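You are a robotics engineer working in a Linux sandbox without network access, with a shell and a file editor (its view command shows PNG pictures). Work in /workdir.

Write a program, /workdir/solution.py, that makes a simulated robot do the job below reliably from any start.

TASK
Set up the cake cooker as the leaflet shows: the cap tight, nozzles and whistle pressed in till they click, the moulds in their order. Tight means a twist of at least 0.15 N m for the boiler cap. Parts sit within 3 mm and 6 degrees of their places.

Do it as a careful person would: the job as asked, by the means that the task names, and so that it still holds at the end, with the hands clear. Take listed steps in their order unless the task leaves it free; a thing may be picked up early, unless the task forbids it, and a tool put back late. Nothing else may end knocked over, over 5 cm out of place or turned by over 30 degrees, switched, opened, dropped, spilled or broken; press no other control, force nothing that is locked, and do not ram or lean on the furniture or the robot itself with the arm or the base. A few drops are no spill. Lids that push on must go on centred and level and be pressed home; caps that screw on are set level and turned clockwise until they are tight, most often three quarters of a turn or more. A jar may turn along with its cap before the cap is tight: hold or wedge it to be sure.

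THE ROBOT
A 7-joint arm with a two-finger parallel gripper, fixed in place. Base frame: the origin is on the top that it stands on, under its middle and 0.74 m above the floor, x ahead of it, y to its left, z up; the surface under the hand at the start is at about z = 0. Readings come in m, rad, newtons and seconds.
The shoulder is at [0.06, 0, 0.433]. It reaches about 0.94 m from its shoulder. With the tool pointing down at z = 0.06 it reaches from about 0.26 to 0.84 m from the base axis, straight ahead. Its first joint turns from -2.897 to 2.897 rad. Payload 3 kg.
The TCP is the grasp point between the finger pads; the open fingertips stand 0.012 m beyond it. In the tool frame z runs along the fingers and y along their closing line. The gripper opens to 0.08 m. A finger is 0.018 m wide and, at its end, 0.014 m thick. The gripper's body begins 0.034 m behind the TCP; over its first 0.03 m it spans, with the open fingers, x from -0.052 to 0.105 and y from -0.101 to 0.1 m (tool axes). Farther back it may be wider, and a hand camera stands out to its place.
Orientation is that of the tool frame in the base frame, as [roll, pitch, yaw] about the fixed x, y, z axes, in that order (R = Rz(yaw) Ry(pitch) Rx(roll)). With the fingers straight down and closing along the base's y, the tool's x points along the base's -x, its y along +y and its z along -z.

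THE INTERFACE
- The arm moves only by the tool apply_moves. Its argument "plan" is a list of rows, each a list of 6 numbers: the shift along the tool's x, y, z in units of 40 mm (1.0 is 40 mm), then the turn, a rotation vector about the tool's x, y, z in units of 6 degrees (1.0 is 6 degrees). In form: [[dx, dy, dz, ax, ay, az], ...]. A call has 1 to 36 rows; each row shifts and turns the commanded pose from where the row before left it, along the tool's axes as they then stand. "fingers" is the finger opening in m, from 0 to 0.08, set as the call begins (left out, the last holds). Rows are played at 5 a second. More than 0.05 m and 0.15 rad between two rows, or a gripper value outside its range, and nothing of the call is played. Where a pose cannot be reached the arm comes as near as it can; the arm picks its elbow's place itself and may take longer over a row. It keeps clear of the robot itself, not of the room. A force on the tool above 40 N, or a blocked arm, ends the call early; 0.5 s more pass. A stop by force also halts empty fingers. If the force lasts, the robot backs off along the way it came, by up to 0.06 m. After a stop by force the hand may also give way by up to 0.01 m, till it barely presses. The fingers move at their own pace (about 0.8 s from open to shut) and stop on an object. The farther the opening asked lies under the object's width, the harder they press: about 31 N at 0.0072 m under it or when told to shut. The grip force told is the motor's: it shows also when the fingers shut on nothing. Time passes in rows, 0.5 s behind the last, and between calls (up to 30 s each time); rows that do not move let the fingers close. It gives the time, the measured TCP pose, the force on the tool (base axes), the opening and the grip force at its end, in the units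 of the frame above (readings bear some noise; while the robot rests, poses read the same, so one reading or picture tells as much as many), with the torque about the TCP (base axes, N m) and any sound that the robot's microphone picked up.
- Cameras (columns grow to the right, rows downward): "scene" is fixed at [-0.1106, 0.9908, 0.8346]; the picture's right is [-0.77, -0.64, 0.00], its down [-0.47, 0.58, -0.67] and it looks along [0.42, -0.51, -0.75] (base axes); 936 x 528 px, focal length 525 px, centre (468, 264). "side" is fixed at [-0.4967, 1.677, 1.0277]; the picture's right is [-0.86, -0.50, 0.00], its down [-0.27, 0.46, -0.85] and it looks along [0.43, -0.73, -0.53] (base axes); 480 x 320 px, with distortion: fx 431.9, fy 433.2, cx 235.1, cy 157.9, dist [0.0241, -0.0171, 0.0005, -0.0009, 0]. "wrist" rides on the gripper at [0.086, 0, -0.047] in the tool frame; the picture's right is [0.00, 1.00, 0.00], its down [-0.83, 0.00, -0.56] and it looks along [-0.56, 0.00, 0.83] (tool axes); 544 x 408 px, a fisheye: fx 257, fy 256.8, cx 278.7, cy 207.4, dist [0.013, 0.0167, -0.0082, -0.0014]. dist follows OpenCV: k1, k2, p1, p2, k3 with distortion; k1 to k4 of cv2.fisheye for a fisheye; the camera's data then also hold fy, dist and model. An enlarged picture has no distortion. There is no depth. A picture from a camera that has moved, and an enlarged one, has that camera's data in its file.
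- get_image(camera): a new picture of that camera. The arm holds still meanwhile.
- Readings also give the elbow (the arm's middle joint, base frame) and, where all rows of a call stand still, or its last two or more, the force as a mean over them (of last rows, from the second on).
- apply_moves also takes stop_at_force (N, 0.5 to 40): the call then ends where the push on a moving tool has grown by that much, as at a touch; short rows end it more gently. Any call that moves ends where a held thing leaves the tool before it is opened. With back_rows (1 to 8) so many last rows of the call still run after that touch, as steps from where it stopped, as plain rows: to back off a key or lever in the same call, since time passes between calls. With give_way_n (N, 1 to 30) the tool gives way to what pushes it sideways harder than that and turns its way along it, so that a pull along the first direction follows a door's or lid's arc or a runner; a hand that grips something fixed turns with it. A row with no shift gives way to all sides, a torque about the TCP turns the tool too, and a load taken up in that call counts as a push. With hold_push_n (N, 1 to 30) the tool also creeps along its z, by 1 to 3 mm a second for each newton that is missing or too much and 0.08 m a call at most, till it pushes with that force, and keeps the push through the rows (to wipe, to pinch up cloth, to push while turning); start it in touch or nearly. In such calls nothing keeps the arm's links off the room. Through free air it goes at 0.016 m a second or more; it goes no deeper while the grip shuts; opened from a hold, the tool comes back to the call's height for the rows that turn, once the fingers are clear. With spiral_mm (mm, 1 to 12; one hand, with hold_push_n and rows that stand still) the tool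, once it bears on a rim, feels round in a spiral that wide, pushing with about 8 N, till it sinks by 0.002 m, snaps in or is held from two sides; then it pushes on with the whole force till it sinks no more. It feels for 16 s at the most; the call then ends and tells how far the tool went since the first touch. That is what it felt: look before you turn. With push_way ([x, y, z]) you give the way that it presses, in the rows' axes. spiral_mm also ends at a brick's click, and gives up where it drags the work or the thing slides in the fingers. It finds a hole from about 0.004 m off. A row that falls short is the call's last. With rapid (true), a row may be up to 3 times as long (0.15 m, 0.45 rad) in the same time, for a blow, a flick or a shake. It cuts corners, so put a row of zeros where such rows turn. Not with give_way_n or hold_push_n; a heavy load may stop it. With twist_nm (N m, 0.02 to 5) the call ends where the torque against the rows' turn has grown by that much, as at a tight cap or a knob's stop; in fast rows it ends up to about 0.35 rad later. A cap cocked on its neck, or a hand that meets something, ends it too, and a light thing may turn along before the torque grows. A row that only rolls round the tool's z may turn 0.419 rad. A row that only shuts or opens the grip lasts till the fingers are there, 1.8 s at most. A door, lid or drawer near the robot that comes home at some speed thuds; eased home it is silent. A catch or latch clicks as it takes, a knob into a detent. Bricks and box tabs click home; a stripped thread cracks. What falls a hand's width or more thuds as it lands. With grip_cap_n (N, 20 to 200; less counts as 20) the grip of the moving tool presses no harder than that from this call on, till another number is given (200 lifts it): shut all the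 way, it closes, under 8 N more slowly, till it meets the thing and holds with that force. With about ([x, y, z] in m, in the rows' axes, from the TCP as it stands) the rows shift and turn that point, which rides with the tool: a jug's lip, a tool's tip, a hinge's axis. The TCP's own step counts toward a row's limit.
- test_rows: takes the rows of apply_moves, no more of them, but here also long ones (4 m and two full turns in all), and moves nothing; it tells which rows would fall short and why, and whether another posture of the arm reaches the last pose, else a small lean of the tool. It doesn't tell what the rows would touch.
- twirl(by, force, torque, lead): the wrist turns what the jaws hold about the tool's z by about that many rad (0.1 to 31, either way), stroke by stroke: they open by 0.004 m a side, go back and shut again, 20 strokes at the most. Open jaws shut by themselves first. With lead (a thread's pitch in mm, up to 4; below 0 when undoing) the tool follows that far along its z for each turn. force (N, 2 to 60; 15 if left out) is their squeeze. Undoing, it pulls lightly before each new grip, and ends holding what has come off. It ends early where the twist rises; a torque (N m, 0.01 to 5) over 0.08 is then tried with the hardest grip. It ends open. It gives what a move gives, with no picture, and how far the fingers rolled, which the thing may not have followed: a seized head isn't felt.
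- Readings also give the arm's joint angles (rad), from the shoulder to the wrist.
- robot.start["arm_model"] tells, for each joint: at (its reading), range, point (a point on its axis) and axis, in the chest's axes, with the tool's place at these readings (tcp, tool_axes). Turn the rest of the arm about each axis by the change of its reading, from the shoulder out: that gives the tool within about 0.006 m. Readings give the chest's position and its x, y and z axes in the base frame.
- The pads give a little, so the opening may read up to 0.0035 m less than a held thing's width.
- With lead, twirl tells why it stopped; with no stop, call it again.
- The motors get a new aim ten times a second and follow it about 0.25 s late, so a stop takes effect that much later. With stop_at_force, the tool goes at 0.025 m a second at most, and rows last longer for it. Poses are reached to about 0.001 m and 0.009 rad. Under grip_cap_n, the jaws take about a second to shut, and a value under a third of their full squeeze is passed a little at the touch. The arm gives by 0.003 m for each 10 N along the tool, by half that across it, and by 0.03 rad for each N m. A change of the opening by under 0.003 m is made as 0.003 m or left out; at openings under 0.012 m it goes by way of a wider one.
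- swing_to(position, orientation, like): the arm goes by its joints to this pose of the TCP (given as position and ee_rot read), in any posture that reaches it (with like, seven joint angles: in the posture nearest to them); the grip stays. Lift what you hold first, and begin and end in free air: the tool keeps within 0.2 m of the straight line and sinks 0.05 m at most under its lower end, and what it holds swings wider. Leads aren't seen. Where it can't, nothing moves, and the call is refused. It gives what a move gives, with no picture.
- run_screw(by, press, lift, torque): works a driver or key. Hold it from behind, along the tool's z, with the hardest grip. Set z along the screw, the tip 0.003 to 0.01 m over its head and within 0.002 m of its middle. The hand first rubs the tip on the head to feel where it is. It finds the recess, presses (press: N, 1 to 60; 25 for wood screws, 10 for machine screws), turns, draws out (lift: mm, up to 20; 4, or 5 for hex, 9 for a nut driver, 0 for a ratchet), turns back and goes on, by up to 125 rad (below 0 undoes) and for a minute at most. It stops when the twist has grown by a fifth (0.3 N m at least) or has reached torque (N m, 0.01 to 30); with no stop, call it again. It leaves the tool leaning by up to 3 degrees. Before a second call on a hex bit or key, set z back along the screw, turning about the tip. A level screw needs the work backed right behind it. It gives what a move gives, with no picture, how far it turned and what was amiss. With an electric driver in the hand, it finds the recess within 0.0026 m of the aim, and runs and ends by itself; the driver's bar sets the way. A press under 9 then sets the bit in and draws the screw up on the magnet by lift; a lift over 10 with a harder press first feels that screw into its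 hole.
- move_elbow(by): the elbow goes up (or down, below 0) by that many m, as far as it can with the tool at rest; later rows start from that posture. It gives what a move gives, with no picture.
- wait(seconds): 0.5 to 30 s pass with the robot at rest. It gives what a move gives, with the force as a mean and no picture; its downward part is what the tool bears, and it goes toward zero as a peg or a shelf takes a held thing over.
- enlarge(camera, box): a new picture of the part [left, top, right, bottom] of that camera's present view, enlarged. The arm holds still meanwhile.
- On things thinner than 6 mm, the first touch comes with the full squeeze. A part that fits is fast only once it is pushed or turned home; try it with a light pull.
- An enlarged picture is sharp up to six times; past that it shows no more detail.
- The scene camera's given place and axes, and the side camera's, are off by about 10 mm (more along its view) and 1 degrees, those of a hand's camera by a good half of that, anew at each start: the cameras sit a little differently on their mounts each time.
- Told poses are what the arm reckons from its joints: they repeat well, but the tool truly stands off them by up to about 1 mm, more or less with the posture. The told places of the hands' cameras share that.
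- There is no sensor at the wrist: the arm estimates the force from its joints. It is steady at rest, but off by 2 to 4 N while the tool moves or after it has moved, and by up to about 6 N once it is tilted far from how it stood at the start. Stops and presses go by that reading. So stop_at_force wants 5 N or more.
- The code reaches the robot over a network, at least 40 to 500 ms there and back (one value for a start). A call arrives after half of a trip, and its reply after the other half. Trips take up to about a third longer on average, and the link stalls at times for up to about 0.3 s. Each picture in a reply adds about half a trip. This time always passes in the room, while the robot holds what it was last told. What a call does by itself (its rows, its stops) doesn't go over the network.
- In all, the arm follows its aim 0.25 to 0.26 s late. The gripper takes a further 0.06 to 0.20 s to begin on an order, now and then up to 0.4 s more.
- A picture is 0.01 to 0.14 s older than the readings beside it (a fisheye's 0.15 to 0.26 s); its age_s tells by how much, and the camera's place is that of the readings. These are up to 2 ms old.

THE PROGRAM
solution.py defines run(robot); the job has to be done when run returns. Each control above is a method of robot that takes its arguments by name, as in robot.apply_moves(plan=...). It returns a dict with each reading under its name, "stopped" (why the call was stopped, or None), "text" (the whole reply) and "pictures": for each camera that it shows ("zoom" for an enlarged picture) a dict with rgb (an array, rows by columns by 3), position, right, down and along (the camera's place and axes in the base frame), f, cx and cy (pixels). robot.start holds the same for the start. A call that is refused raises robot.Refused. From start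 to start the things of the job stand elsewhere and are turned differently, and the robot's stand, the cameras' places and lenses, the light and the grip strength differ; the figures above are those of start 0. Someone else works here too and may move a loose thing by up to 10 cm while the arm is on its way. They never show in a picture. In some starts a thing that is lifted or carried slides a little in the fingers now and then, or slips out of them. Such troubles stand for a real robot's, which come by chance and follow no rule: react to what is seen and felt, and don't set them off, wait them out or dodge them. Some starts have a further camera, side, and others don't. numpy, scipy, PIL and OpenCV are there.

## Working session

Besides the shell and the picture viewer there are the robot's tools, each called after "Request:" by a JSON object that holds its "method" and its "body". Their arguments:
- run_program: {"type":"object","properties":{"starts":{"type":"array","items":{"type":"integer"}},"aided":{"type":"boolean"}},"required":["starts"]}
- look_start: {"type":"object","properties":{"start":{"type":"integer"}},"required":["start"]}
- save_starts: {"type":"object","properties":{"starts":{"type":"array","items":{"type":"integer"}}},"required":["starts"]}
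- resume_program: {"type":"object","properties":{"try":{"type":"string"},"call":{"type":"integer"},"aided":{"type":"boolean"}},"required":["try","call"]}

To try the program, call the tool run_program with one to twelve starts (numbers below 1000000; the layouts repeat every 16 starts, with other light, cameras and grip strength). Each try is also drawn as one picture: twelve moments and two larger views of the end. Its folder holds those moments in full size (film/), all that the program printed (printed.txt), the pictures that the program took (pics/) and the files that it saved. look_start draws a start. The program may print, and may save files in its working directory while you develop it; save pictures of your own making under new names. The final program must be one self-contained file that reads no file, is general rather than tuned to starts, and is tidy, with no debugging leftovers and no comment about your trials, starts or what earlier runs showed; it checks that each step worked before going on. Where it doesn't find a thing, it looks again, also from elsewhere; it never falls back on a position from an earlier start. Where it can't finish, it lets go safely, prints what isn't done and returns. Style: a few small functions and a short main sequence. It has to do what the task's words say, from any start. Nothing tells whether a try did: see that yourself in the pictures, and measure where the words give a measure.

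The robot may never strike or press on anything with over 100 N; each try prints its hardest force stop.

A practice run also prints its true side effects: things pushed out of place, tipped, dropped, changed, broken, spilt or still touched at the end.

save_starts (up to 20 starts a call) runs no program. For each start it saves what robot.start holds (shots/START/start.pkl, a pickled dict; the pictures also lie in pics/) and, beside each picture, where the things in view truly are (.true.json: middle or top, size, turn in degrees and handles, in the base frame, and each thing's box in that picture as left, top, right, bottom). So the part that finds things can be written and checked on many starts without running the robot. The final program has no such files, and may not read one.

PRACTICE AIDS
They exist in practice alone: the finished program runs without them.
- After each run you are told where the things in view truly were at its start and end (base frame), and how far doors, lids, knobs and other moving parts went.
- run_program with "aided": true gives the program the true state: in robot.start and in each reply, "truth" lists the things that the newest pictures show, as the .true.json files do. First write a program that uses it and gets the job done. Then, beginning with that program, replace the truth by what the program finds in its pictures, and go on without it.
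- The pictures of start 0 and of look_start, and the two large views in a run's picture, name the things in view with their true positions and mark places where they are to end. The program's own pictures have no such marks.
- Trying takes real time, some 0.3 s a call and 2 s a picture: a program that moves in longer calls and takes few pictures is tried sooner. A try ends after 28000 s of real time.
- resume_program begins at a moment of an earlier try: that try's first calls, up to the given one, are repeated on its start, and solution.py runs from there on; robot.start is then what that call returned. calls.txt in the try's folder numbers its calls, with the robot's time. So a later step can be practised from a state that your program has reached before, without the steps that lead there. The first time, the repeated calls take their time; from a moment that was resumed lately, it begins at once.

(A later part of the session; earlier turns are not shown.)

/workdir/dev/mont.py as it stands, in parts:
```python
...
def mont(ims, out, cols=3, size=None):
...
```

Request:
{"method": "run_program", "body": {"starts": [248,249,250,251,252,253,254,255]}}

```text
start 248: the program ran to its end; ended at 974 s after 610 calls; force stops 1, the hardest at 40 N; side effects: none; picture: runs/030_start248/film.png
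truly, at the start (base frame, m): cake boiler middle [0.274, 0.265, 0.05], turned -169.0 degrees; green bamboo mould middle [0.38, -0.03, 0.038], turned -90.0 degrees; mould lid middle [0.25, 0.05, 0.023], turned -90.0 degrees; pink bamboo mould middle [0.38, -0.11, 0.038], turned -90.0 degrees; mould lid middle [0.25, -0.03, 0.023], turned -90.0 degrees; yellow bamboo mould middle [0.404, 0.063, 0.038], turned -147.0 degrees; mould lid middle [0.25, -0.11, 0.023], turned -90.0 degrees; cake pusher middle [0.31, 0.53, 0.051], turned -165.0 degrees; steam nozzle middle [0.122, 0.582, 0.015], turned -7.0 degrees; steam nozzle middle [0.197, 0.651, 0.024], turned 158.0 degrees; steam nozzle middle [0.124, 0.648, 0.015], turned -17.0 degrees; boiler cap middle [0.274, 0.467, 0.018], turned 158.0 degrees; bamboo whistle middle [0.381, 0.617, 0.059], turned -90.0 degrees; nozzle board middle [0.295, 0.538, 0.013], turned -90.0 degrees; cake cooker leaflet middle [0.57, 0.26, 0.133], turned -90.0 degrees
truly, at the end (base frame, m): cake boiler middle [0.274, 0.264, 0.05], turned -169.0 degrees; green bamboo mould middle [0.341, 0.311, 0.136], turned -41.0 degrees; mould lid middle [0.341, 0.311, 0.177], turned -30.0 degrees; pink bamboo mould middle [0.268, 0.296, 0.136], turned 52.0 degrees; mould lid middle [0.267, 0.295, 0.177], turned -10.0 degrees; yellow bamboo mould middle [0.194, 0.282, 0.136], turned -39.0 degrees; mould lid middle [0.194, 0.282, 0.177], turned -8.0 degrees; cake pusher middle [0.287, 0.22, 0.127], turned -164.0 degrees; steam nozzle middle [0.341, 0.31, 0.102], turned -26.0 degrees; steam nozzle middle [0.194, 0.281, 0.102], turned 57.0 degrees; steam nozzle middle [0.268, 0.296, 0.102], turned 13.0 degrees; boiler cap middle [0.204, 0.205,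 0.096], turned 28.0 degrees; bamboo whistle middle [0.366, 0.236, 0.135], turned -111.0 degrees; cake cooker leaflet middle [0.57, 0.26, 0.133], turned -90.0 degrees; nozzle board middle [0.295, 0.538, 0.013], turned -90.0 degrees; mould tray middle [0.31, -0.03, 0.007], turned -90.0 degrees
The cake cooker is set up.

start 249: the program ran to its end; ended at 852 s after 583 calls; force stops 0; side effects: none; picture: runs/030_start249/film.png
truly, at the start (base frame, m): cake boiler middle [0.277, 0.335, 0.05], turned 10.0 degrees; green bamboo mould middle [0.38, 0.02, 0.038], turned -90.0 degrees; mould lid middle [0.25, 0.1, 0.023], turned -90.0 degrees; pink bamboo mould middle [0.38, -0.06, 0.038], turned -90.0 degrees; mould lid middle [0.25, 0.02, 0.023], turned -90.0 degrees; yellow bamboo mould middle [0.365, 0.186, 0.034], turned -20.0 degrees; mould lid middle [0.25, -0.06, 0.023], turned -90.0 degrees; cake pusher middle [0.503, 0.64, 0.01], turned -98.0 degrees; steam nozzle middle [0.246, 0.736, 0.024], turned 136.0 degrees; steam nozzle middle [0.233, 0.569, 0.024], turned -170.0 degrees; steam nozzle middle [0.156, 0.75, 0.015], turned 179.0 degrees; boiler cap middle [0.418, 0.505, 0.018], turned 6.0 degrees; bamboo whistle middle [0.395, 0.68, 0.059], turned -90.0 degrees; cake cooker leaflet middle [0.57, 0.31, 0.133], turned -90.0 degrees; nozzle board middle [0.31, 0.6, 0.013], turned -90.0 degrees
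truly, at the end (base frame, m): cake boiler middle [0.195, 0.336, 0.05], turned 11.0 degrees; green bamboo mould middle [0.128, 0.292, 0.136], turned -38.0 degrees; mould lid middle [0.128, 0.291, 0.177], turned -50.0 degrees; pink bamboo mould middle [0.201, 0.305, 0.136], turned -50.0 degrees; mould lid middle [0.201, 0.305, 0.177], turned -29.0 degrees; yellow bamboo mould middle [0.275, 0.318, 0.136], turned 2.0 degrees; mould lid middle [0.274, 0.318, 0.177], turned -18.0 degrees; cake pusher middle [0.183, 0.38, 0.127], turned 131.0 degrees; steam nozzle middle [0.201, 0.304, 0.102], turned -104.0 degrees; steam nozzle middle [0.128, 0.291, 0.102], turned 171.0 degrees; steam nozzle middle [0.275, 0.318, 0.102], turned 28.0 degrees; boiler cap middle [0.266, 0.394, 0.096], turned 26.0 degrees; bamboo whistle middle [0.103, 0.365, 0.135], turned -179.0 degrees; nozzle board middle [0.31, 0.6, 0.013], turned -90.0 degrees; cake cooker leaflet middle [0.57, 0.31, 0.133], turned -90.0 degrees
The cake cooker is set up.

start 250: the program ran to its end; ended at 797 s after 512 calls; force stops 0; side effects: none; picture: runs/030_start250/film.png
truly, at the start (base frame, m): cake boiler middle [0.317, 0.211, 0.05], turned -90.0 degrees; green bamboo mould middle [0.38, -0.08, 0.038], turned -90.0 degrees; mould lid middle [0.25, 0.0, 0.023], turned -90.0 degrees; pink bamboo mould middle [0.38, -0.16, 0.038], turned -90.0 degrees; mould lid middle [0.25, -0.08, 0.023], turned -90.0 degrees; yellow bamboo mould middle [0.353, 0.013, 0.038], turned 5.0 degrees; mould lid middle [0.25, -0.16, 0.023], turned -90.0 degrees; cake pusher middle [0.436, 0.565, 0.051], turned -68.0 degrees; steam nozzle middle [0.133, 0.54, 0.015], turned -60.0 degrees;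 steam nozzle middle [0.248, 0.384, 0.024], turned 177.0 degrees; steam nozzle middle [0.179, 0.383, 0.024], turned 64.0 degrees; boiler cap middle [0.411, 0.374, 0.018], turned 149.0 degrees; bamboo whistle middle [0.395, 0.58, 0.059], turned -90.0 degrees; nozzle board middle [0.31, 0.5, 0.013], turned -90.0 degrees; cake cooker leaflet middle [0.584, 0.217, 0.133], turned -91.0 degrees
truly, at the end (base frame, m): cake boiler middle [0.317, 0.21, 0.05], turned -90.0 degrees; green bamboo mould middle [0.286, 0.286, 0.136], turned -1.0 degrees; mould lid middle [0.285, 0.285, 0.177], turned -80.0 degrees; pink bamboo mould middle [0.285, 0.21, 0.136], turned -19.0 degrees; mould lid middle [0.285, 0.211, 0.177], turned 0.0 degrees; yellow bamboo mould middle [0.285, 0.136, 0.136], turned 85.0 degrees; mould lid middle [0.285, 0.136, 0.177], turned -19.0 degrees; cake pusher middle [0.362, 0.215, 0.127], turned -88.0 degrees; steam nozzle middle [0.284, 0.136, 0.102], turned -69.0 degrees; steam nozzle middle [0.285, 0.286, 0.102], turned 165.0 degrees; steam nozzle middle [0.285, 0.211, 0.102], turned 13.0 degrees; boiler cap middle [0.36, 0.13, 0.096], turned 119.0 degrees; bamboo whistle middle [0.363, 0.295, 0.135], turned -119.0 degrees; cake cooker leaflet middle [0.584, 0.217, 0.133], turned -91.0 degrees; nozzle board middle [0.31, 0.5, 0.013], turned -90.0 degrees; mould tray middle [0.31, -0.08, 0.007], turned -90.0 degrees
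The cake cooker is set up.

start 251: the program ran to its end; ended at 898 s after 507 calls; force stops 0; side effects: none; picture: runs/030_start251/film.png
truly, at the start (base frame, m): cake boiler middle [0.27, 0.31, 0.05], turned -90.0 degrees; green bamboo mould middle [0.38, 0.02, 0.038], turned -90.0 degrees; mould lid middle [0.25, 0.1, 0.023], turned -90.0 degrees; pink bamboo mould middle [0.38, -0.06, 0.038], turned -90.0 degrees; mould lid middle [0.25, 0.02, 0.023], turned -90.0 degrees; yellow bamboo mould middle [0.394, 0.355, 0.034], turned -113.0 degrees; mould lid middle [0.25, -0.06, 0.023], turned -90.0 degrees; cake pusher middle [0.326, 0.545, 0.051], turned 162.0 degrees; steam nozzle middle [0.167, 0.733, 0.024], turned 107.0 degrees; steam nozzle middle [0.25, 0.686, 0.024], turned 8.0 degrees; steam nozzle middle [0.177, 0.489, 0.024], turned 90.0 degrees; boiler cap middle [0.428, 0.261, 0.009], turned -78.0 degrees; bamboo whistle middle [0.389, 0.675, 0.059], turned -91.0 degrees; nozzle board middle [0.303, 0.596, 0.013], turned -91.0 degrees
truly, at the end (base frame, m): cake boiler middle [0.27, 0.309, 0.05], turned -90.0 degrees; green bamboo mould middle [0.239, 0.385, 0.136], turned -11.0 degrees; mould lid middle [0.239, 0.385, 0.177], turned 10.0 degrees; pink bamboo mould middle [0.238, 0.31, 0.136], turned -19.0 degrees; mould lid middle [0.239, 0.309, 0.177], turned -38.0 degrees; yellow bamboo mould middle [0.238, 0.235, 0.136], turned -81.0 degrees; mould lid middle [0.239, 0.235, 0.177], turned -19.0 degrees; cake pusher middle [0.316, 0.314, 0.127], turned 151.0 degrees; steam nozzle middle [0.238, 0.235, 0.102], turned -26.0 degrees; steam nozzle middle [0.238, 0.31, 0.102], turned -45.0 degrees; steam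 nozzle middle [0.238, 0.384, 0.102], turned 80.0 degrees; boiler cap middle [0.314, 0.229, 0.096], turned -77.0 degrees; bamboo whistle middle [0.316, 0.394, 0.135], turned 170.0 degrees; cake cooker leaflet middle [0.575, 0.298, 0.133], turned -90.0 degrees; nozzle board middle [0.303, 0.596, 0.013], turned -91.0 degrees; mould tray middle [0.31, 0.02, 0.007], turned -90.0 degrees
The cake cooker is set up.

start 252: the program ran to its end; ended at 851 s after 583 calls; force stops 1, the hardest at 40 N; side effects: none; picture: runs/030_start252/film.png
truly, at the start (base frame, m): cake boiler middle [0.349, -0.058, 0.05], turned -66.0 degrees; green bamboo mould middle [0.212, -0.325, 0.038], turned -135.0 degrees; mould lid middle [0.177, -0.177, 0.023], turned -135.0 degrees; pink bamboo mould middle [0.156, -0.382, 0.038], turned -135.0 degrees; mould lid middle [0.12, -0.233, 0.023], turned -135.0 degrees; yellow bamboo mould middle [0.261, -0.22, 0.038], turned -146.0 degrees; mould lid middle [0.064, -0.29, 0.023], turned -135.0 degrees; cake pusher middle [0.638, 0.018, 0.051], turned -125.0 degrees; steam nozzle middle [0.491, 0.298, 0.015], turned 33.0 degrees; steam nozzle middle [0.553, 0.225, 0.024], turned 20.0 degrees; steam nozzle middle [0.411, 0.158, 0.024], turned 167.0 degrees; boiler cap middle [0.489, 0.095, 0.018], turned -94.0 degrees; bamboo whistle middle [0.689, 0.131, 0.059], turned -135.0 degrees; cake cooker leaflet middle [0.551, -0.254, 0.133], turned -135.0 degrees; mould tray middle [0.163, -0.276, 0.007], turned -135.0 degrees
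truly, at the end (base frame, m): cake boiler middle [0.349, -0.058, 0.05], turned -66.0 degrees; green bamboo mould middle [0.289, -0.003, 0.136], turned -52.0 degrees; mould lid middle [0.288, -0.003, 0.177], turned -74.0 degrees; pink bamboo mould middle [0.319, -0.071, 0.136], turned -85.0 degrees; mould lid middle [0.32, -0.071, 0.177], turned -74.0 degrees; yellow bamboo mould middle [0.35, -0.14, 0.136], turned -102.0 degrees; mould lid middle [0.351, -0.139, 0.177], turned -95.0 degrees; cake pusher middle [0.388, -0.035, 0.127], turned 165.0 degrees; steam nozzle middle [0.35, -0.139, 0.102], turned -6.0 degrees; steam nozzle middle [0.319, -0.071, 0.102], turned -105.0 degrees; steam nozzle middle [0.288, -0.002, 0.102], turned 168.0 degrees; boiler cap middle [0.422, -0.112, 0.096], turned -123.0 degrees; bamboo whistle middle [0.355, 0.039, 0.135], turned -144.0 degrees; cake cooker leaflet middle [0.551, -0.254, 0.133], turned -135.0 degrees; nozzle board middle [0.573, 0.134, 0.013], turned -135.0 degrees
The cake cooker is set up.

start 253: the program ran to its end; ended at 708 s after 503 calls; force stops 0; side effects: none; picture: runs/030_start253/film.png
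truly, at the start (base frame, m): cake boiler middle [0.27, 0.31, 0.05], turned -90.0 degrees; green bamboo mould middle [0.38, 0.02, 0.038], turned -90.0 degrees; mould lid middle [0.25, 0.1, 0.023], turned -90.0 degrees; pink bamboo mould middle [0.38, -0.06, 0.038], turned -90.0 degrees; mould lid middle [0.25, 0.02, 0.023], turned -90.0 degrees; yellow bamboo mould middle [0.373, 0.111, 0.038], turned -70.0 degrees; mould lid middle [0.25, -0.06, 0.023], turned -90.0 degrees; cake pusher middle [0.304, 0.674, 0.051], turned -36.0 degrees; steam nozzle middle [0.229, 0.716, 0.024], turned 19.0 degrees; steam nozzle middle [0.174, 0.626, 0.024], turned -110.0 degrees; steam nozzle middle [0.172, 0.517, 0.024], turned 27.0 degrees; boiler cap middle [0.392, 0.379, 0.009], turned -104.0 degrees; bamboo whistle middle [0.379, 0.672, 0.059], turned -95.0 degrees; nozzle board middle [0.287, 0.6, 0.013], turned -95.0 degrees
truly, at the end (base frame, m): cake boiler middle [0.27, 0.309, 0.05], turned -90.0 degrees; green bamboo mould middle [0.238, 0.385, 0.136], turned -11.0 degrees; mould lid middle [0.238, 0.384, 0.177], turned 10.0 degrees; pink bamboo mould middle [0.237, 0.31, 0.136], turned -21.0 degrees; mould lid middle [0.238, 0.31, 0.177], turned -41.0 degrees; yellow bamboo mould middle [0.238, 0.234, 0.136], turned 58.0 degrees; mould lid middle [0.238, 0.234, 0.177], turned -19.0 degrees; cake pusher middle [0.316, 0.314, 0.127], turned -124.0 degrees; steam nozzle middle [0.238, 0.234, 0.102], turned -121.0 degrees; steam nozzle middle [0.238, 0.309, 0.102], turned -170.0 degrees; steam nozzle middle [0.238, 0.384, 0.102], turned 90.0 degrees; boiler cap middle [0.314, 0.229, 0.096], turned -124.0 degrees; bamboo whistle middle [0.316, 0.394, 0.135],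 turned -95.0 degrees; cake cooker leaflet middle [0.573, 0.39, 0.133], turned -88.0 degrees; nozzle board middle [0.287, 0.6, 0.013], turned -95.0 degrees; mould tray middle [0.31, 0.02, 0.007], turned -90.0 degrees
The cake cooker is set up.

start 254: the program ran to its end; ended at 904 s after 579 calls; force stops 0; side effects: none; picture: runs/030_start254/film.png
truly, at the start (base frame, m): cake boiler middle [0.32, 0.209, 0.05], turned -73.0 degrees; green bamboo mould middle [0.38, -0.08, 0.038], turned -90.0 degrees; mould lid middle [0.25, 0.0, 0.023], turned -90.0 degrees; pink bamboo mould middle [0.38, -0.16, 0.038], turned -90.0 degrees; mould lid middle [0.25, -0.08, 0.023], turned -90.0 degrees; yellow bamboo mould middle [0.366, 0.001, 0.038], turned 40.0 degrees; mould lid middle [0.25, -0.16, 0.023], turned -90.0 degrees; cake pusher middle [0.45, 0.451, 0.051], turned 161.0 degrees; steam nozzle middle [0.152, 0.607, 0.015], turned 119.0 degrees; steam nozzle middle [0.194, 0.486, 0.024], turned 87.0 degrees; steam nozzle middle [0.21, 0.389, 0.024], turned -14.0 degrees; boiler cap middle [0.35, 0.428, 0.018], turned -74.0 degrees; bamboo whistle middle [0.395, 0.58, 0.059], turned -90.0 degrees; mould tray middle [0.31, -0.08, 0.007], turned -90.0 degrees; cake cooker leaflet middle [0.581, 0.228, 0.133], turned -90.0 degrees
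truly, at the end (base frame, m): cake boiler middle [0.32, 0.208, 0.05], turned -73.0 degrees; green bamboo mould middle [0.268, 0.271, 0.136], turned -61.0 degrees; mould lid middle [0.268, 0.271, 0.177], turned 19.0 degrees; pink bamboo mould middle [0.29, 0.199, 0.136], turned -14.0 degrees; mould lid middle [0.29, 0.199, 0.177], turned -9.0 degrees; yellow bamboo mould middle [0.312, 0.127, 0.136], turned 60.0 degrees; mould lid middle [0.311, 0.127, 0.177], turned -20.0 degrees; cake pusher middle [0.363, 0.226, 0.127], turned 153.0 degrees; steam nozzle middle [0.311, 0.127, 0.102], turned 109.0 degrees; steam nozzle middle [0.289, 0.199, 0.102], turned 55.0 degrees; steam nozzle middle [0.268, 0.271, 0.102], turned 36.0 degrees; boiler cap middle [0.385, 0.144, 0.096], turned -104.0 degrees; bamboo whistle middle [0.34, 0.303, 0.135], turned -100.0 degrees; cake cooker leaflet middle [0.581, 0.228, 0.133], turned -90.0 degrees; nozzle board middle [0.31, 0.5, 0.013], turned -90.0 degrees; mould tray middle [0.31, -0.08, 0.007], turned -90.0 degrees
The cake cooker is set up.

start 255: the program ran to its end; ended at 761 s after 505 calls; force stops 0; side effects: none; picture: runs/030_start255/film.png
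truly, at the start (base frame, m): cake boiler middle [0.287, 0.319, 0.05], turned -88.0 degrees; green bamboo mould middle [0.38, 0.02, 0.038], turned -90.0 degrees; mould lid middle [0.25, 0.1, 0.023], turned -90.0 degrees; pink bamboo mould middle [0.38, -0.06, 0.038], turned -90.0 degrees; mould lid middle [0.25, 0.02, 0.023], turned -90.0 degrees; yellow bamboo mould middle [0.417, 0.201, 0.034], turned -6.0 degrees; mould lid middle [0.25, -0.06, 0.023], turned -90.0 degrees; cake pusher middle [0.411, 0.575, 0.051], turned 163.0 degrees; steam nozzle middle [0.235, 0.646, 0.024], turned 116.0 degrees; steam nozzle middle [0.128, 0.676, 0.015], turned 99.0 degrees; steam nozzle middle [0.194, 0.555, 0.024], turned -132.0 degrees; boiler cap middle [0.397, 0.499, 0.018], turned -113.0 degrees; bamboo whistle middle [0.395, 0.68, 0.059], turned -90.0 degrees; cake cooker leaflet middle [0.572, 0.314, 0.133], turned -90.0 degrees; mould tray middle [0.31, 0.02, 0.007], turned -90.0 degrees
truly, at the end (base frame, m): cake boiler middle [0.288, 0.319, 0.05], turned -88.0 degrees; green bamboo mould middle [0.252, 0.394, 0.136], turned -9.0 degrees; mould lid middle [0.253, 0.393, 0.177], turned 0.0 degrees; pink bamboo mould middle [0.257, 0.319, 0.136], turned -29.0 degrees; mould lid middle [0.256, 0.319, 0.177], turned -30.0 degrees; yellow bamboo mould middle [0.259, 0.244, 0.136], turned 28.0 degrees; mould lid middle [0.259, 0.243, 0.177], turned -19.0 degrees; cake pusher middle [0.333, 0.326, 0.127], turned 157.0 degrees; steam nozzle middle [0.256, 0.318, 0.102], turned 66.0 degrees; steam nozzle middle [0.259, 0.243, 0.102], turned 7.0 degrees; steam nozzle middle [0.253, 0.393, 0.102], turned -103.0 degrees; boiler cap middle [0.335, 0.241, 0.096],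 turned -149.0 degrees; bamboo whistle middle [0.33, 0.406, 0.135], turned 161.0 degrees; cake cooker leaflet middle [0.572, 0.314, 0.133], turned -90.0 degrees; nozzle board middle [0.31, 0.6, 0.013], turned -90.0 degrees; mould tray middle [0.31, 0.02, 0.007], turned -90.0 degrees
The cake cooker is set up.
```

```bash
cd /workdir; for s in 248 252; do echo == $s; awk '{print $4}' runs/030_start$s/calls.txt | sort | uniq -c; grep -v "apply_moves$\|enlarge$\|test_rows$\|swing_to$" runs/030_start$s/calls.txt | head; ls runs/030_start$s/pics/*.png | wc -l; done; head -3 runs/030_start248/calls.txt; cat runs/030_start248/pics/007_zoom.json
```

```text
== 248
    408 apply_moves
    105 enlarge
      6 swing_to
     91 test_rows
108
== 252
    384 apply_moves
    104 enlarge
     12 swing_to
     83 test_rows
107
1 0.3 s test_rows
2 1.8 s apply_moves
3 3.1 s apply_moves
{"position": [0.0249, 0.301, 0.4905], "right": [-0.7678, 0.6407, 0.0029], "down": [0.5309, 0.6336, 0.5628], "along": [0.3588, 0.4336, -0.8266], "f": 286.5, "cx": 245.7, "cy": 375.3, "age_s": 0.165}
```

View /workdir/runs/030_start248/film.png

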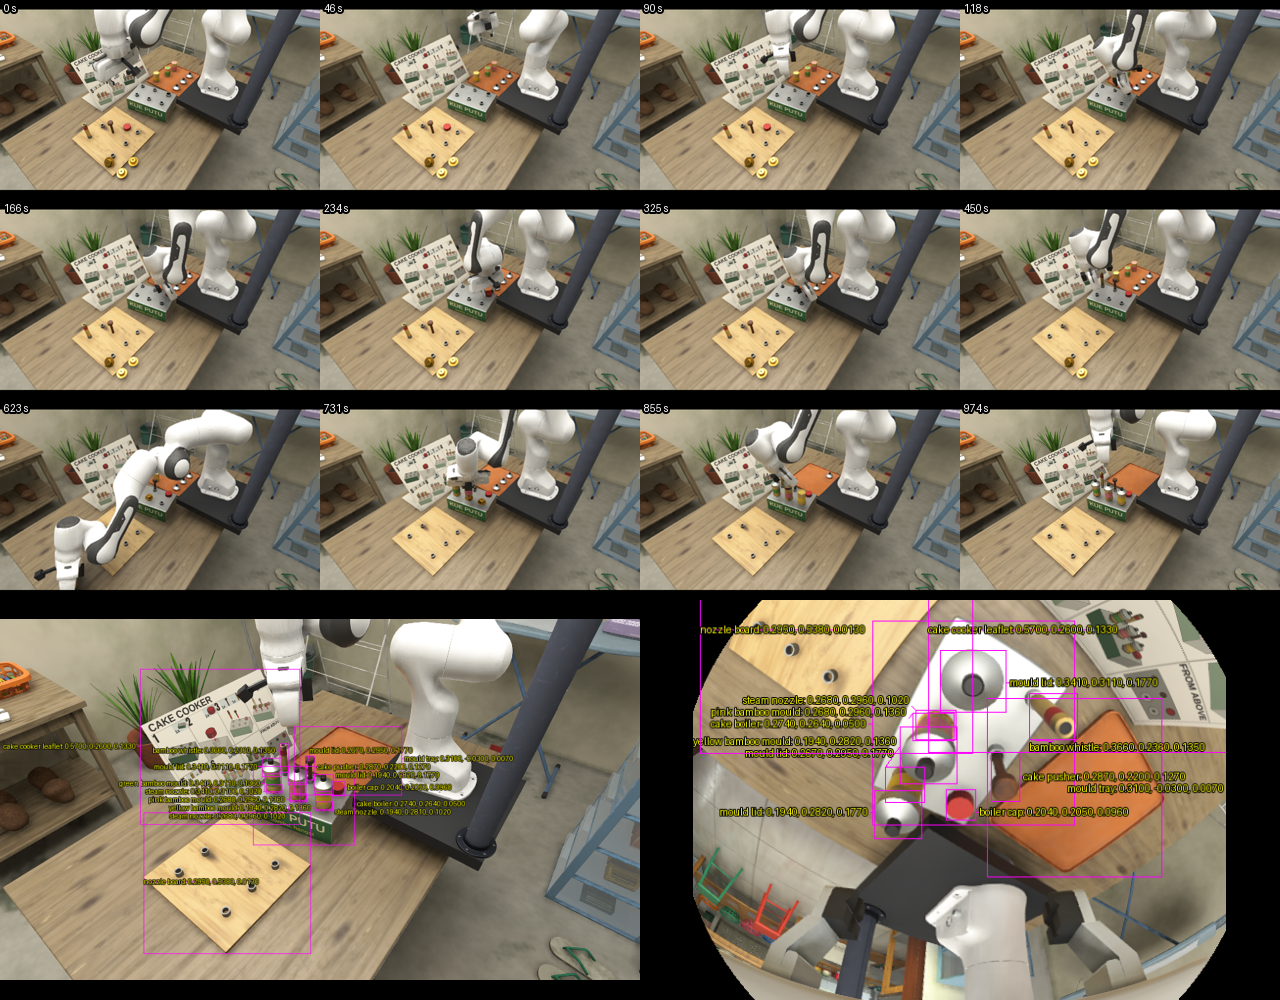

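View /workdir/runs/030_start252/film.png

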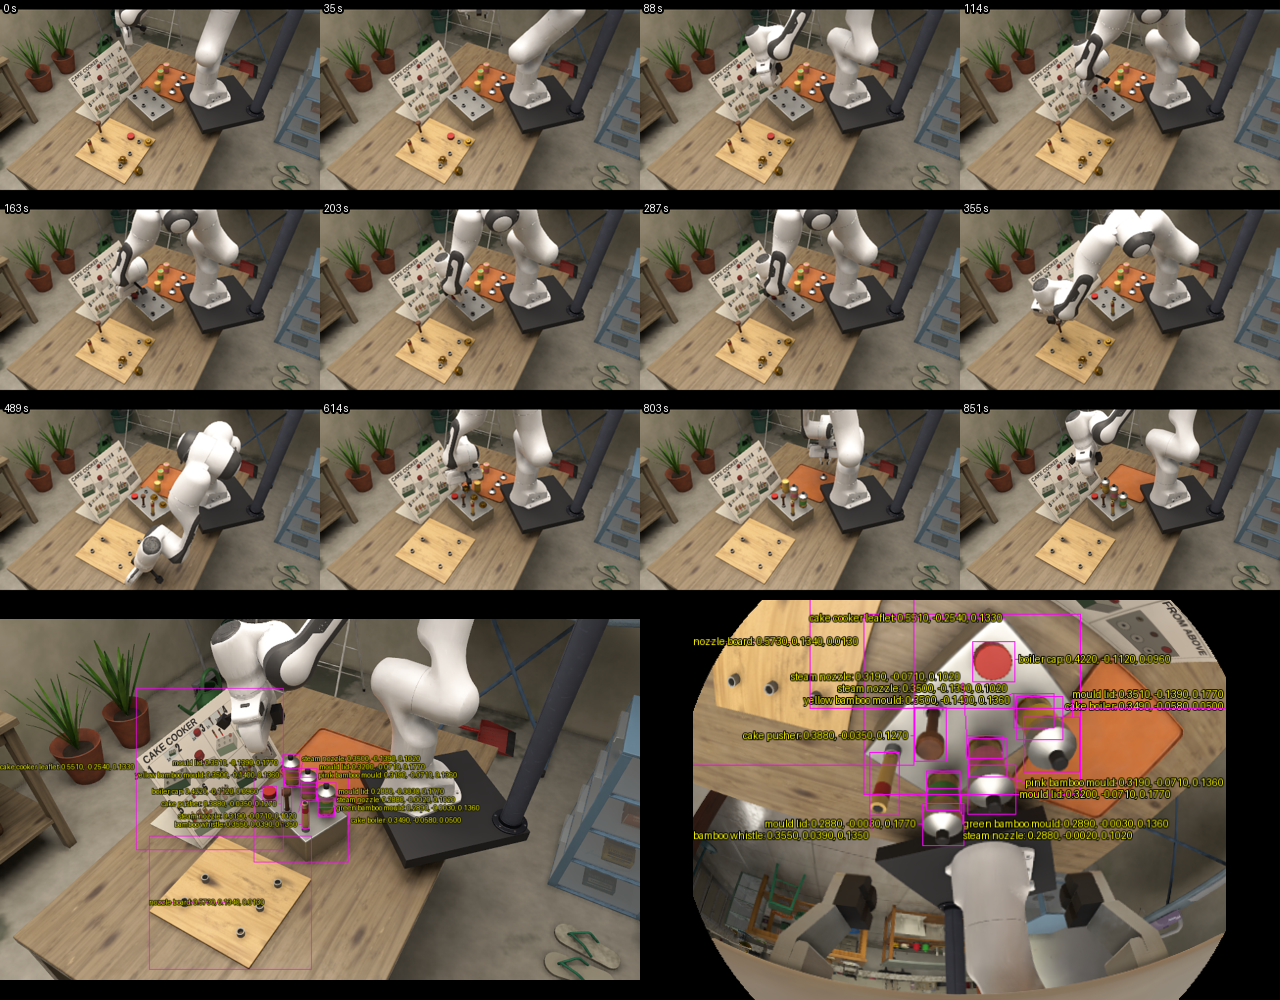

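```bash
cd /workdir; md5sum solution.py; cat > dev/trace.py <<'EOF'
# lists the pictures of a final-build try: call number, time, camera place and what it is aimed at
import glob,json,sys,numpy as np
for d in sys.argv[1:]:
    T={int(l.split()[0]):l.split()[1] for l in open(f'/workdir/runs/{d}/calls.txt')}
    print('==',d)
    out=[]
    for g in sorted(glob.glob(f'/workdir/runs/{d}/pics/*_zoom.json')):
        j=json.load(open(g)); n=int(g.split('/')[-1][:3]); p=np.array(j['position'])
        out.append(f"{n}@{float(T[n]):.0f}s({p[0]:.2f},{p[1]:.2f},{p[2]:.2f})")
    print(' '.join(out))
EOF
python3 dev/trace.py 030_start248 030_start252; grep -l "passed its limit" runs/02[2-8]*/log.txt; grep -h "pressed" runs/028_*/log.txt | head -20
```

```text
0fc34a689ca8e5459eed1a3ebfd85325  solution.py
== 030_start248
runs/025_start195/log.txt
runs/027_start234/log.txt
   pressed [-0.7  0.3 -0.4] snap
   pressed [-0.2  0.6  0.8] snap
   pressed [-0.4  0.3  0.4] snap
   pressed [-0.2 -0.4  0.4] snap
   pressed [-0.8  0.5 -0.8] snap
   pressed [-0.2  0.3 -0.4] snap
   pressed [ 0.4 -0.3 -1.1] snap
   pressed [ 0.5  0.  -0.4] snap
   pressed [-0.   0.4 -0.2] snap
   pressed [-0.  -0.2 -0.1] snap
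   pressed [0.2 0.2 0.1] snap
   pressed [0.  0.1 0. ] snap
   pressed [0.4 0.4 0.1] snap
   pressed [ 0.1  0.1 -1.2] snap
   pressed [ 0.1 -0.3  0.4] snap
   pressed [-0.  -0.6  0.7] snapTraceback (most recent call last):
  File "/workdir/dev/trace.py", line 9, in <module>
    out.append(f"{n}@{float(T[n]):.0f}s({p[0]:.2f},{p[1]:.2f},{p[2]:.2f})")
                            ~^^^
KeyError: 614
```

```bash
cd /workdir && ls runs/030_start248/pics/*zoom.json | sed 's/.*\///; s/_zoom.json//' | tr '\n' ' '; echo; grep enlarge runs/030_start248/calls.txt | awk '{print $1}' | tr '\n' ' '; echo; tail -3 runs/030_start248/calls.txt; wc -l runs/030_start248/calls.txt
```

```text
007 010 014 017 021 024 029 033 038 042 045 049 053 056 060 068 083 084 087 088 097 220 233 234 237 238 248 254 267 268 271 272 278 285 301 302 305 306 313 320 332 333 336 337 352 355 359 363 366 369 376 387 388 391 392 401 407 422 423 426 427 436 443 456 457 460 461 468 474 485 486 489 490 499 505 517 518 522 523 529 535 550 551 554 555 563 569 580 581 585 586 592 598 614 618 621 627 639 640 643 644 653 658 661 664 
6 9 12 15 18 21 24 27 31 34 37 40 43 46 49 55 67 68 71 72 80 185 197 198 201 202 211 217 229 230 233 234 240 246 261 262 265 266 273 279 291 292 295 296 310 313 316 320 323 326 332 343 344 347 348 356 362 376 377 380 381 390 396 409 410 413 414 420 426 437 438 441 442 450 456 468 469 472 473 479 485 499 500 503 504 512 518 529 530 533 534 540 546 562 565 568 574 586 587 590 591 599 604 607 610 
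608 969.9 s test_rows
609 973.9 s apply_moves
610 974.2 s enlarge
610 runs/030_start248/calls.txt
```

```bash
cd /workdir && cat > dev/trace.py <<'EOF'
# lists the pictures of a final-build try: call number, time, camera place
import glob,json,sys,numpy as np
for d in sys.argv[1:]:
    C=[l.split() for l in open(f'/workdir/runs/{d}/calls.txt') if l.split()[3]=='enlarge']
    print('==',d)
    out=[]
    for c,g in zip(C,sorted(glob.glob(f'/workdir/runs/{d}/pics/*_zoom.json'))):
        j=json.load(open(g)); p=np.array(j['position'])
        out.append(f"{c[0]}/p{g.split('/')[-1][:3]}@{float(c[1]):.0f}s({p[0]:.2f},{p[1]:.2f},{p[2]:.2f})")
    print(' '.join(out[15:]))
EOF
python3 dev/trace.py 030_start248 030_start252
```

```text
== 030_start248
55/p068@98s(0.32,0.46,0.18) 67/p083@118s(0.17,0.17,0.24) 68/p084@119s(0.17,0.17,0.24) 71/p087@121s(0.17,0.17,0.22) 72/p088@122s(0.17,0.17,0.22) 80/p097@131s(0.17,0.17,0.25) 185/p220@348s(0.41,0.55,0.22) 197/p233@367s(0.37,0.16,0.29) 198/p234@368s(0.37,0.16,0.29) 201/p237@370s(0.37,0.16,0.26) 202/p238@370s(0.37,0.16,0.26) 211/p248@383s(0.37,0.16,0.29) 217/p254@390s(0.25,0.48,0.21) 229/p267@409s(0.23,0.17,0.28) 230/p268@409s(0.23,0.17,0.28) 233/p271@411s(0.23,0.17,0.26) 234/p272@412s(0.23,0.17,0.26) 240/p278@420s(0.23,0.17,0.29) 246/p285@428s(0.10,0.51,0.16) 261/p301@451s(0.30,0.25,0.23) 262/p302@452s(0.30,0.25,0.23) 265/p305@454s(0.30,0.25,0.21) 266/p306@454s(0.30,0.25,0.21) 273/p313@465s(0.30,0.25,0.24) 279/p320@474s(0.22,0.60,0.17) 291/p332@494s(0.19,0.35,0.19) 292/p333@495s(0.19,0.35,0.19) 295/p336@497s(0.19,0.35,0.16) 296/p337@497s(0.19,0.35,0.16) 310/p352@520s(0.13,0.60,0.29) 313/p355@525s(0.27,0.53,0.29) 316/p359@530s(0.26,0.69,0.29) 320/p363@542s(0.24,0.72,0.32) 323/p366@547s(0.26,0.59,0.25) 326/p369@552s(0.12,0.64,0.26) 332/p376@569s(0.08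,0.59,0.16) 343/p387@586s(0.26,0.22,0.23) 344/p388@587s(0.26,0.22,0.23) 347/p391@589s(0.26,0.22,0.20) 348/p392@589s(0.26,0.22,0.20) 356/p401@601s(0.26,0.22,0.24) 362/p407@612s(0.30,0.85,0.16) 376/p422@636s(0.21,0.27,0.27) 377/p423@636s(0.21,0.27,0.27) 380/p426@638s(0.21,0.27,0.24) 381/p427@639s(0.21,0.27,0.24) 390/p436@652s(0.21,0.27,0.27) 396/p443@661s(0.32,-0.06,0.20) 409/p456@684s(0.32,0.25,0.29) 410/p457@684s(0.32,0.25,0.29) 413/p460@686s(0.32,0.25,0.27) 414/p461@687s(0.32,0.25,0.27) 420/p468@695s(0.32,0.25,0.29) 426/p474@704s(0.32,-0.10,0.20) 437/p485@724s(0.31,0.25,0.29) 438/p486@724s(0.31,0.25,0.29) 441/p489@726s(0.31,0.25,0.27) 442/p490@727s(0.31,0.25,0.27) 450/p499@738s(0.31,0.25,0.29) 456/p505@748s(0.35,0.03,0.20) 468/p517@768s(0.24,0.23,0.29) 469/p518@769s(0.24,0.23,0.29) 472/p522@771s(0.24,0.23,0.26) 473/p523@771s(0.24,0.23,0.26) 479/p529@779s(0.24,0.23,0.29) 485/p535@790s(0.20,0.05,0.19) 499/p550@812s(0.32,0.26,0.33) 500/p551@812s(0.32,0.26,0.33) 503/p554@814s(0.32,0.26,0.31) 504/p555@815s(0.32,0.26,0.31) 512/p563@825s(0.32,0.26,0.34) 518/p569@835s(0.20,-0.03,0.19) 529/p580@853s(0.25,0.25,0.34) 530/p581@853s(0.25,0.25,0.34) 533/p585@855s(0.25,0.25,0.31) 534/p586@856s(0.25,0.25,0.31) 540/p592@864s(0.25,0.25,0.34) 546/p598@874s(0.21,-0.09,0.19) 562/p614@898s(0.43,-0.11,0.29) 565/p618@903s(0.32,-0.25,0.31) 568/p621@908s(0.45,-0.24,0.24) 574/p627@921s(0.24,-0.07,0.19) 586/p639@941s(0.18,0.23,0.33) 587/p640@942s(0.18,0.23,0.33) 590/p643@944s(0.18,0.23,0.31) 591/p644@944s(0.18,0.23,0.31) 599/p653@955s(0.18,0.23,0.34) 604/p658@964s(0.20,0.32,0.37) 607/p661@969s(0.31,0.20,0.37) 610/p664@974s(0.35,0.34,0.36)
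== 030_start252
55/p066@97s(0.41,0.10,0.15) 67/p081@114s(0.36,-0.07,0.22) 68/p082@114s(0.36,-0.07,0.22) 71/p085@116s(0.36,-0.07,0.19) 72/p086@116s(0.36,-0.07,0.19) 80/p095@125s(0.36,-0.07,0.23) 173/p204@313s(0.62,0.12,0.22) 187/p219@333s(0.28,0.03,0.29) 188/p220@333s(0.28,0.03,0.29) 191/p223@334s(0.28,0.03,0.26) 192/p224@335s(0.28,0.03,0.26) 200/p233@345s(0.28,0.03,0.29) 205/p238@350s(0.60,-0.05,0.22) 215/p249@365s(0.31,-0.03,0.28) 216/p250@365s(0.31,-0.03,0.28) 219/p253@366s(0.31,-0.03,0.26) 220/p254@367s(0.31,-0.03,0.26) 226/p261@374s(0.31,-0.03,0.28) 232/p267@387s(0.50,0.18,0.12) 247/p283@410s(0.38,0.02,0.18) 248/p284@410s(0.38,0.02,0.18) 251/p287@413s(0.38,0.02,0.16) 252/p288@414s(0.38,0.02,0.16) 260/p297@424s(0.38,0.02,0.19) 267/p304@436s(0.50,0.14,0.14) 278/p316@454s(0.32,-0.02,0.25) 279/p317@455s(0.32,-0.02,0.25) 282/p320@456s(0.32,-0.02,0.23) 283/p321@457s(0.32,-0.02,0.23) 291/p330@467s(0.32,-0.02,0.26) 298/p337@478s(0.42,0.38,0.11) 311/p351@498s(0.35,-0.07,0.24) 312/p352@499s(0.35,-0.07,0.24) 315/p355@500s(0.35,-0.07,0.22) 316/p356@500s(0.35,-0.07,0.22) 332/p373@532s(0.41,-0.06,0.37) 335/p376@537s(0.32,-0.20,0.38) 338/p379@541s(0.46,-0.21,0.36) 344/p386@558s(0.03,0.30,0.49) 347/p389@561s(0.18,0.28,0.49) 350/p392@564s(0.30,0.18,0.49) 353/p395@566s(0.36,0.04,0.49) 356/p398@569s(0.34,-0.12,0.49) 359/p401@571s(0.25,-0.24,0.49) 365/p408@585s(0.42,0.38,0.11) 379/p422@606s(0.35,-0.07,0.24) 380/p423@607s(0.35,-0.07,0.24) 383/p426@608s(0.35,-0.07,0.22) 384/p427@609s(0.35,-0.07,0.22) 393/p437@620s(0.35,-0.07,0.25) 399/p443@628s(0.21,-0.26,0.20) 413/p458@648s(0.23,0.01,0.29) 414/p459@648s(0.23,0.01,0.29) 417/p462@650s(0.22,0.01,0.27) 418/p463@650s(0.22,0.01,0.27) 424/p469@658s(0.22,0.00,0.29) 430/p475@666s(0.20,-0.33,0.20) 441/p487@683s(0.30,-0.01,0.29) 442/p488@683s(0.30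,-0.01,0.29) 445/p491@685s(0.31,-0.01,0.27) 446/p492@685s(0.31,-0.01,0.27) 452/p498@692s(0.30,-0.01,0.29) 458/p504@698s(0.25,-0.16,0.20) 470/p516@714s(0.30,-0.10,0.29) 471/p517@714s(0.30,-0.10,0.29) 474/p520@716s(0.30,-0.10,0.26) 475/p521@716s(0.30,-0.10,0.26) 481/p528@724s(0.30,-0.10,0.29) 487/p534@733s(0.16,-0.13,0.19) 499/p546@751s(0.24,0.00,0.33) 500/p547@751s(0.24,0.00,0.33) 503/p550@753s(0.24,0.00,0.31) 504/p551@753s(0.24,0.00,0.31) 511/p559@762s(0.24,0.00,0.34) 517/p565@769s(0.11,-0.18,0.19) 527/p575@784s(0.27,-0.06,0.34) 528/p576@784s(0.27,-0.06,0.34) 531/p579@786s(0.27,-0.06,0.31) 532/p580@786s(0.27,-0.06,0.31) 540/p588@796s(0.27,-0.06,0.34) 546/p595@805s(0.08,-0.23,0.18) 559/p608@824s(0.32,-0.08,0.32) 560/p609@824s(0.32,-0.08,0.32) 563/p612@826s(0.32,-0.08,0.30) 564/p613@826s(0.32,-0.08,0.30) 572/p621@836s(0.32,-0.08,0.33) 577/p626@841s(0.42,0.02,0.37) 580/p630@846s(0.37,-0.14,0.38) 583/p633@851s(0.50,-0.10,0.35)
```

```bash
cd /workdir && sed -n '290,311p' runs/030_start248/calls.txt | tr '\n' ';'; echo; sed -n '310,333p' runs/030_start252/calls.txt | tr '\n' ';'; echo; cat dev/mont.py; python3 - <<'EOF'
import sys,cv2
sys.path.insert(0,'/workdir/dev')
from mont import mont
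ims=[cv2.resize(cv2.imread(f'/workdir/runs/030_start248/pics/{n}_zoom.png'),(330,330)) for n in ('320','336','337','352')]
ims+=[cv2.resize(cv2.imread(f'/workdir/runs/030_start252/pics/{n}_zoom.png'),(330,330)) for n in ('337','355','356','373')]
mont(ims,'/workdir/dev/m.png',4)
EOF
```

```text
290 493.9 s apply_moves;291 494.1 s enlarge;292 494.6 s enlarge;293 495.3 s test_rows;294 496.4 s apply_moves;295 496.6 s enlarge;296 497.1 s enlarge;297 497.7 s test_rows;298 499.1 s apply_moves;299 500.8 s apply_moves;300 503.5 s apply_moves;301 504.6 s apply_moves;302 506.1 s apply_moves;303 510.3 s apply_moves;304 511.4 s apply_moves;305 513.0 s apply_moves;306 514.3 s apply_moves;307 516.2 s apply_moves;308 516.7 s test_rows;309 520.2 s apply_moves;310 520.4 s enlarge;311 520.9 s test_rows;
310 498.1 s apply_moves;311 498.2 s enlarge;312 498.6 s enlarge;313 499.0 s test_rows;314 500.0 s apply_moves;315 500.1 s enlarge;316 500.5 s enlarge;317 500.9 s test_rows;318 502.1 s apply_moves;319 504.0 s apply_moves;320 507.1 s apply_moves;321 508.1 s apply_moves;322 509.5 s apply_moves;323 514.8 s apply_moves;324 520.9 s apply_moves;325 521.9 s apply_moves;326 523.3 s apply_moves;327 524.5 s apply_moves;328 526.0 s apply_moves;329 526.4 s test_rows;330 527.8 s apply_moves;331 531.4 s apply_moves;332 531.5 s enlarge;333 531.8 s test_rows;
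import sys, cv2, numpy as np
def mont(ims, out, cols=3, size=None):
    ims=[cv2.imread(i) if isinstance(i,str) else i for i in ims]
    if size: ims=[cv2.resize(i,None,fx=size/max(i.shape[:2]),fy=size/max(i.shape[:2]),interpolation=cv2.INTER_AREA) for i in ims]
    h=max(i.shape[0] for i in ims); w=max(i.shape[1] for i in ims)
    rows=(len(ims)+cols-1)//cols
    M=np.zeros((rows*h,cols*w,3),np.uint8)
    for k,i in enumerate(ims):
        M[k//cols*h:k//cols*h+i.shape[0],k%cols*w:k%cols*w+i.shape[1]]=i
    cv2.imwrite(out,M)
if __name__=='__main__':
    mont(sys.argv[4:],sys.argv[1],int(sys.argv[2]),int(sys.argv[3]) or None)
```

View /workdir/dev/m.png

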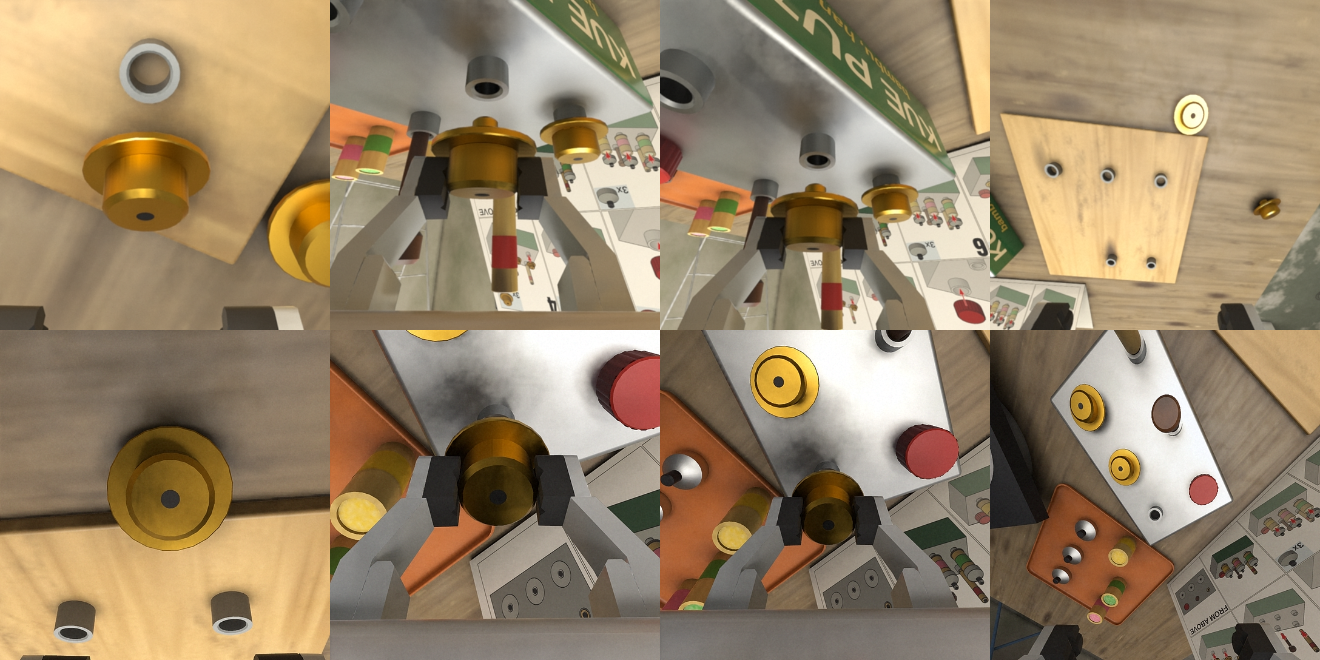

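```bash
cd /workdir && cat > solution.py <<'EOF'
def run(robot):
    print({k: v for k, v in robot.start.items() if k not in ("pictures", "truth", "arm_model", "text")})
EOF
```

```text
(no output)
```

Request:
{"method": "resume_program", "body": {"try": "030_start248", "call": 301}}

```text
start 248: the program ran to its end; ended at 505 s after 0 calls; force stops 1, the hardest at 40 N; side effects: putu nozzle1 is still touched; picture: runs/031_start248/film.png
truly, at the start (base frame, m): cake boiler middle [0.274, 0.265, 0.05], turned -169.0 degrees; green bamboo mould middle [0.38, -0.03, 0.038], turned -90.0 degrees; mould lid middle [0.25, 0.05, 0.023], turned -90.0 degrees; pink bamboo mould middle [0.38, -0.11, 0.038], turned -90.0 degrees; mould lid middle [0.25, -0.03, 0.023], turned -90.0 degrees; yellow bamboo mould middle [0.404, 0.063, 0.038], turned -147.0 degrees; mould lid middle [0.25, -0.11, 0.023], turned -90.0 degrees; cake pusher middle [0.31, 0.53, 0.051], turned -165.0 degrees; steam nozzle middle [0.122, 0.582, 0.015], turned -7.0 degrees; steam nozzle middle [0.197, 0.651, 0.024], turned 158.0 degrees; steam nozzle middle [0.124, 0.648, 0.015], turned -17.0 degrees; boiler cap middle [0.274, 0.467, 0.018], turned 158.0 degrees; bamboo whistle middle [0.381, 0.617, 0.059], turned -90.0 degrees; nozzle board middle [0.295, 0.538, 0.013], turned -90.0 degrees; cake cooker leaflet middle [0.57, 0.26, 0.133], turned -90.0 degrees
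truly, at the end (base frame, m): cake boiler middle [0.274, 0.264, 0.05], turned -169.0 degrees; green bamboo mould middle [0.38, -0.03, 0.038], turned -90.0 degrees; mould lid middle [0.25, 0.05, 0.023], turned -90.0 degrees; pink bamboo mould middle [0.38, -0.11, 0.038], turned -90.0 degrees; mould lid middle [0.25, -0.03, 0.023], turned -90.0 degrees; yellow bamboo mould middle [0.404, 0.063, 0.038], turned -147.0 degrees; mould lid middle [0.25, -0.11, 0.023], turned -90.0 degrees; cake pusher middle [0.287, 0.22, 0.127], turned -164.0 degrees; steam nozzle middle [0.341, 0.311, 0.102], turned -26.0 degrees; steam nozzle middle [0.268, 0.296, 0.102], turned 0.0 degrees; steam nozzle middle [0.124, 0.648, 0.015], turned -17.0 degrees; boiler cap middle [0.204, 0.205, 0.096], turned 28.0 degrees; bamboo whistle middle [0.366, 0.236, 0.135], turned -111.0 degrees; nozzle board middle [0.295, 0.538, 0.013], turned -90.0 degrees; cake cooker leaflet middle [0.57, 0.26, 0.133], turned -90.0 degrees; mould tray middle [0.31, -0.03, 0.007], turned -90.0 degrees
{'stopped': None, 't': 504.6, 'position': [0.2685, 0.2956, 0.1167], 'ee_rot': [-3.134, 0.328, 2.498], 'wrist_force': [1.6, 0.6, 1.9], 'mean force': [1.54, 0.61, 1.96], 'torque': [0.03, 0.07, -0.02], 'gripper_width': 0.027, 'grip_force': 35.0, 'joint angles': [2.07, 0.559, -0.759, 2.726, 0.527, 0.162, 1.482], 'elbow': [0.0049, 0.2189, 0.669], "joints allow a turn about the tool's z of": [0.873, -6.283], 'chest position': [-0.0, -0.0002, 0.4329], 'chest axes': [[1.0, 0.0, 0.0], [0.0, 1.0, 0.0], [0.0, 0.0, 1.0]], 'stops so far': '1, the hardest at 40 N'}
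```

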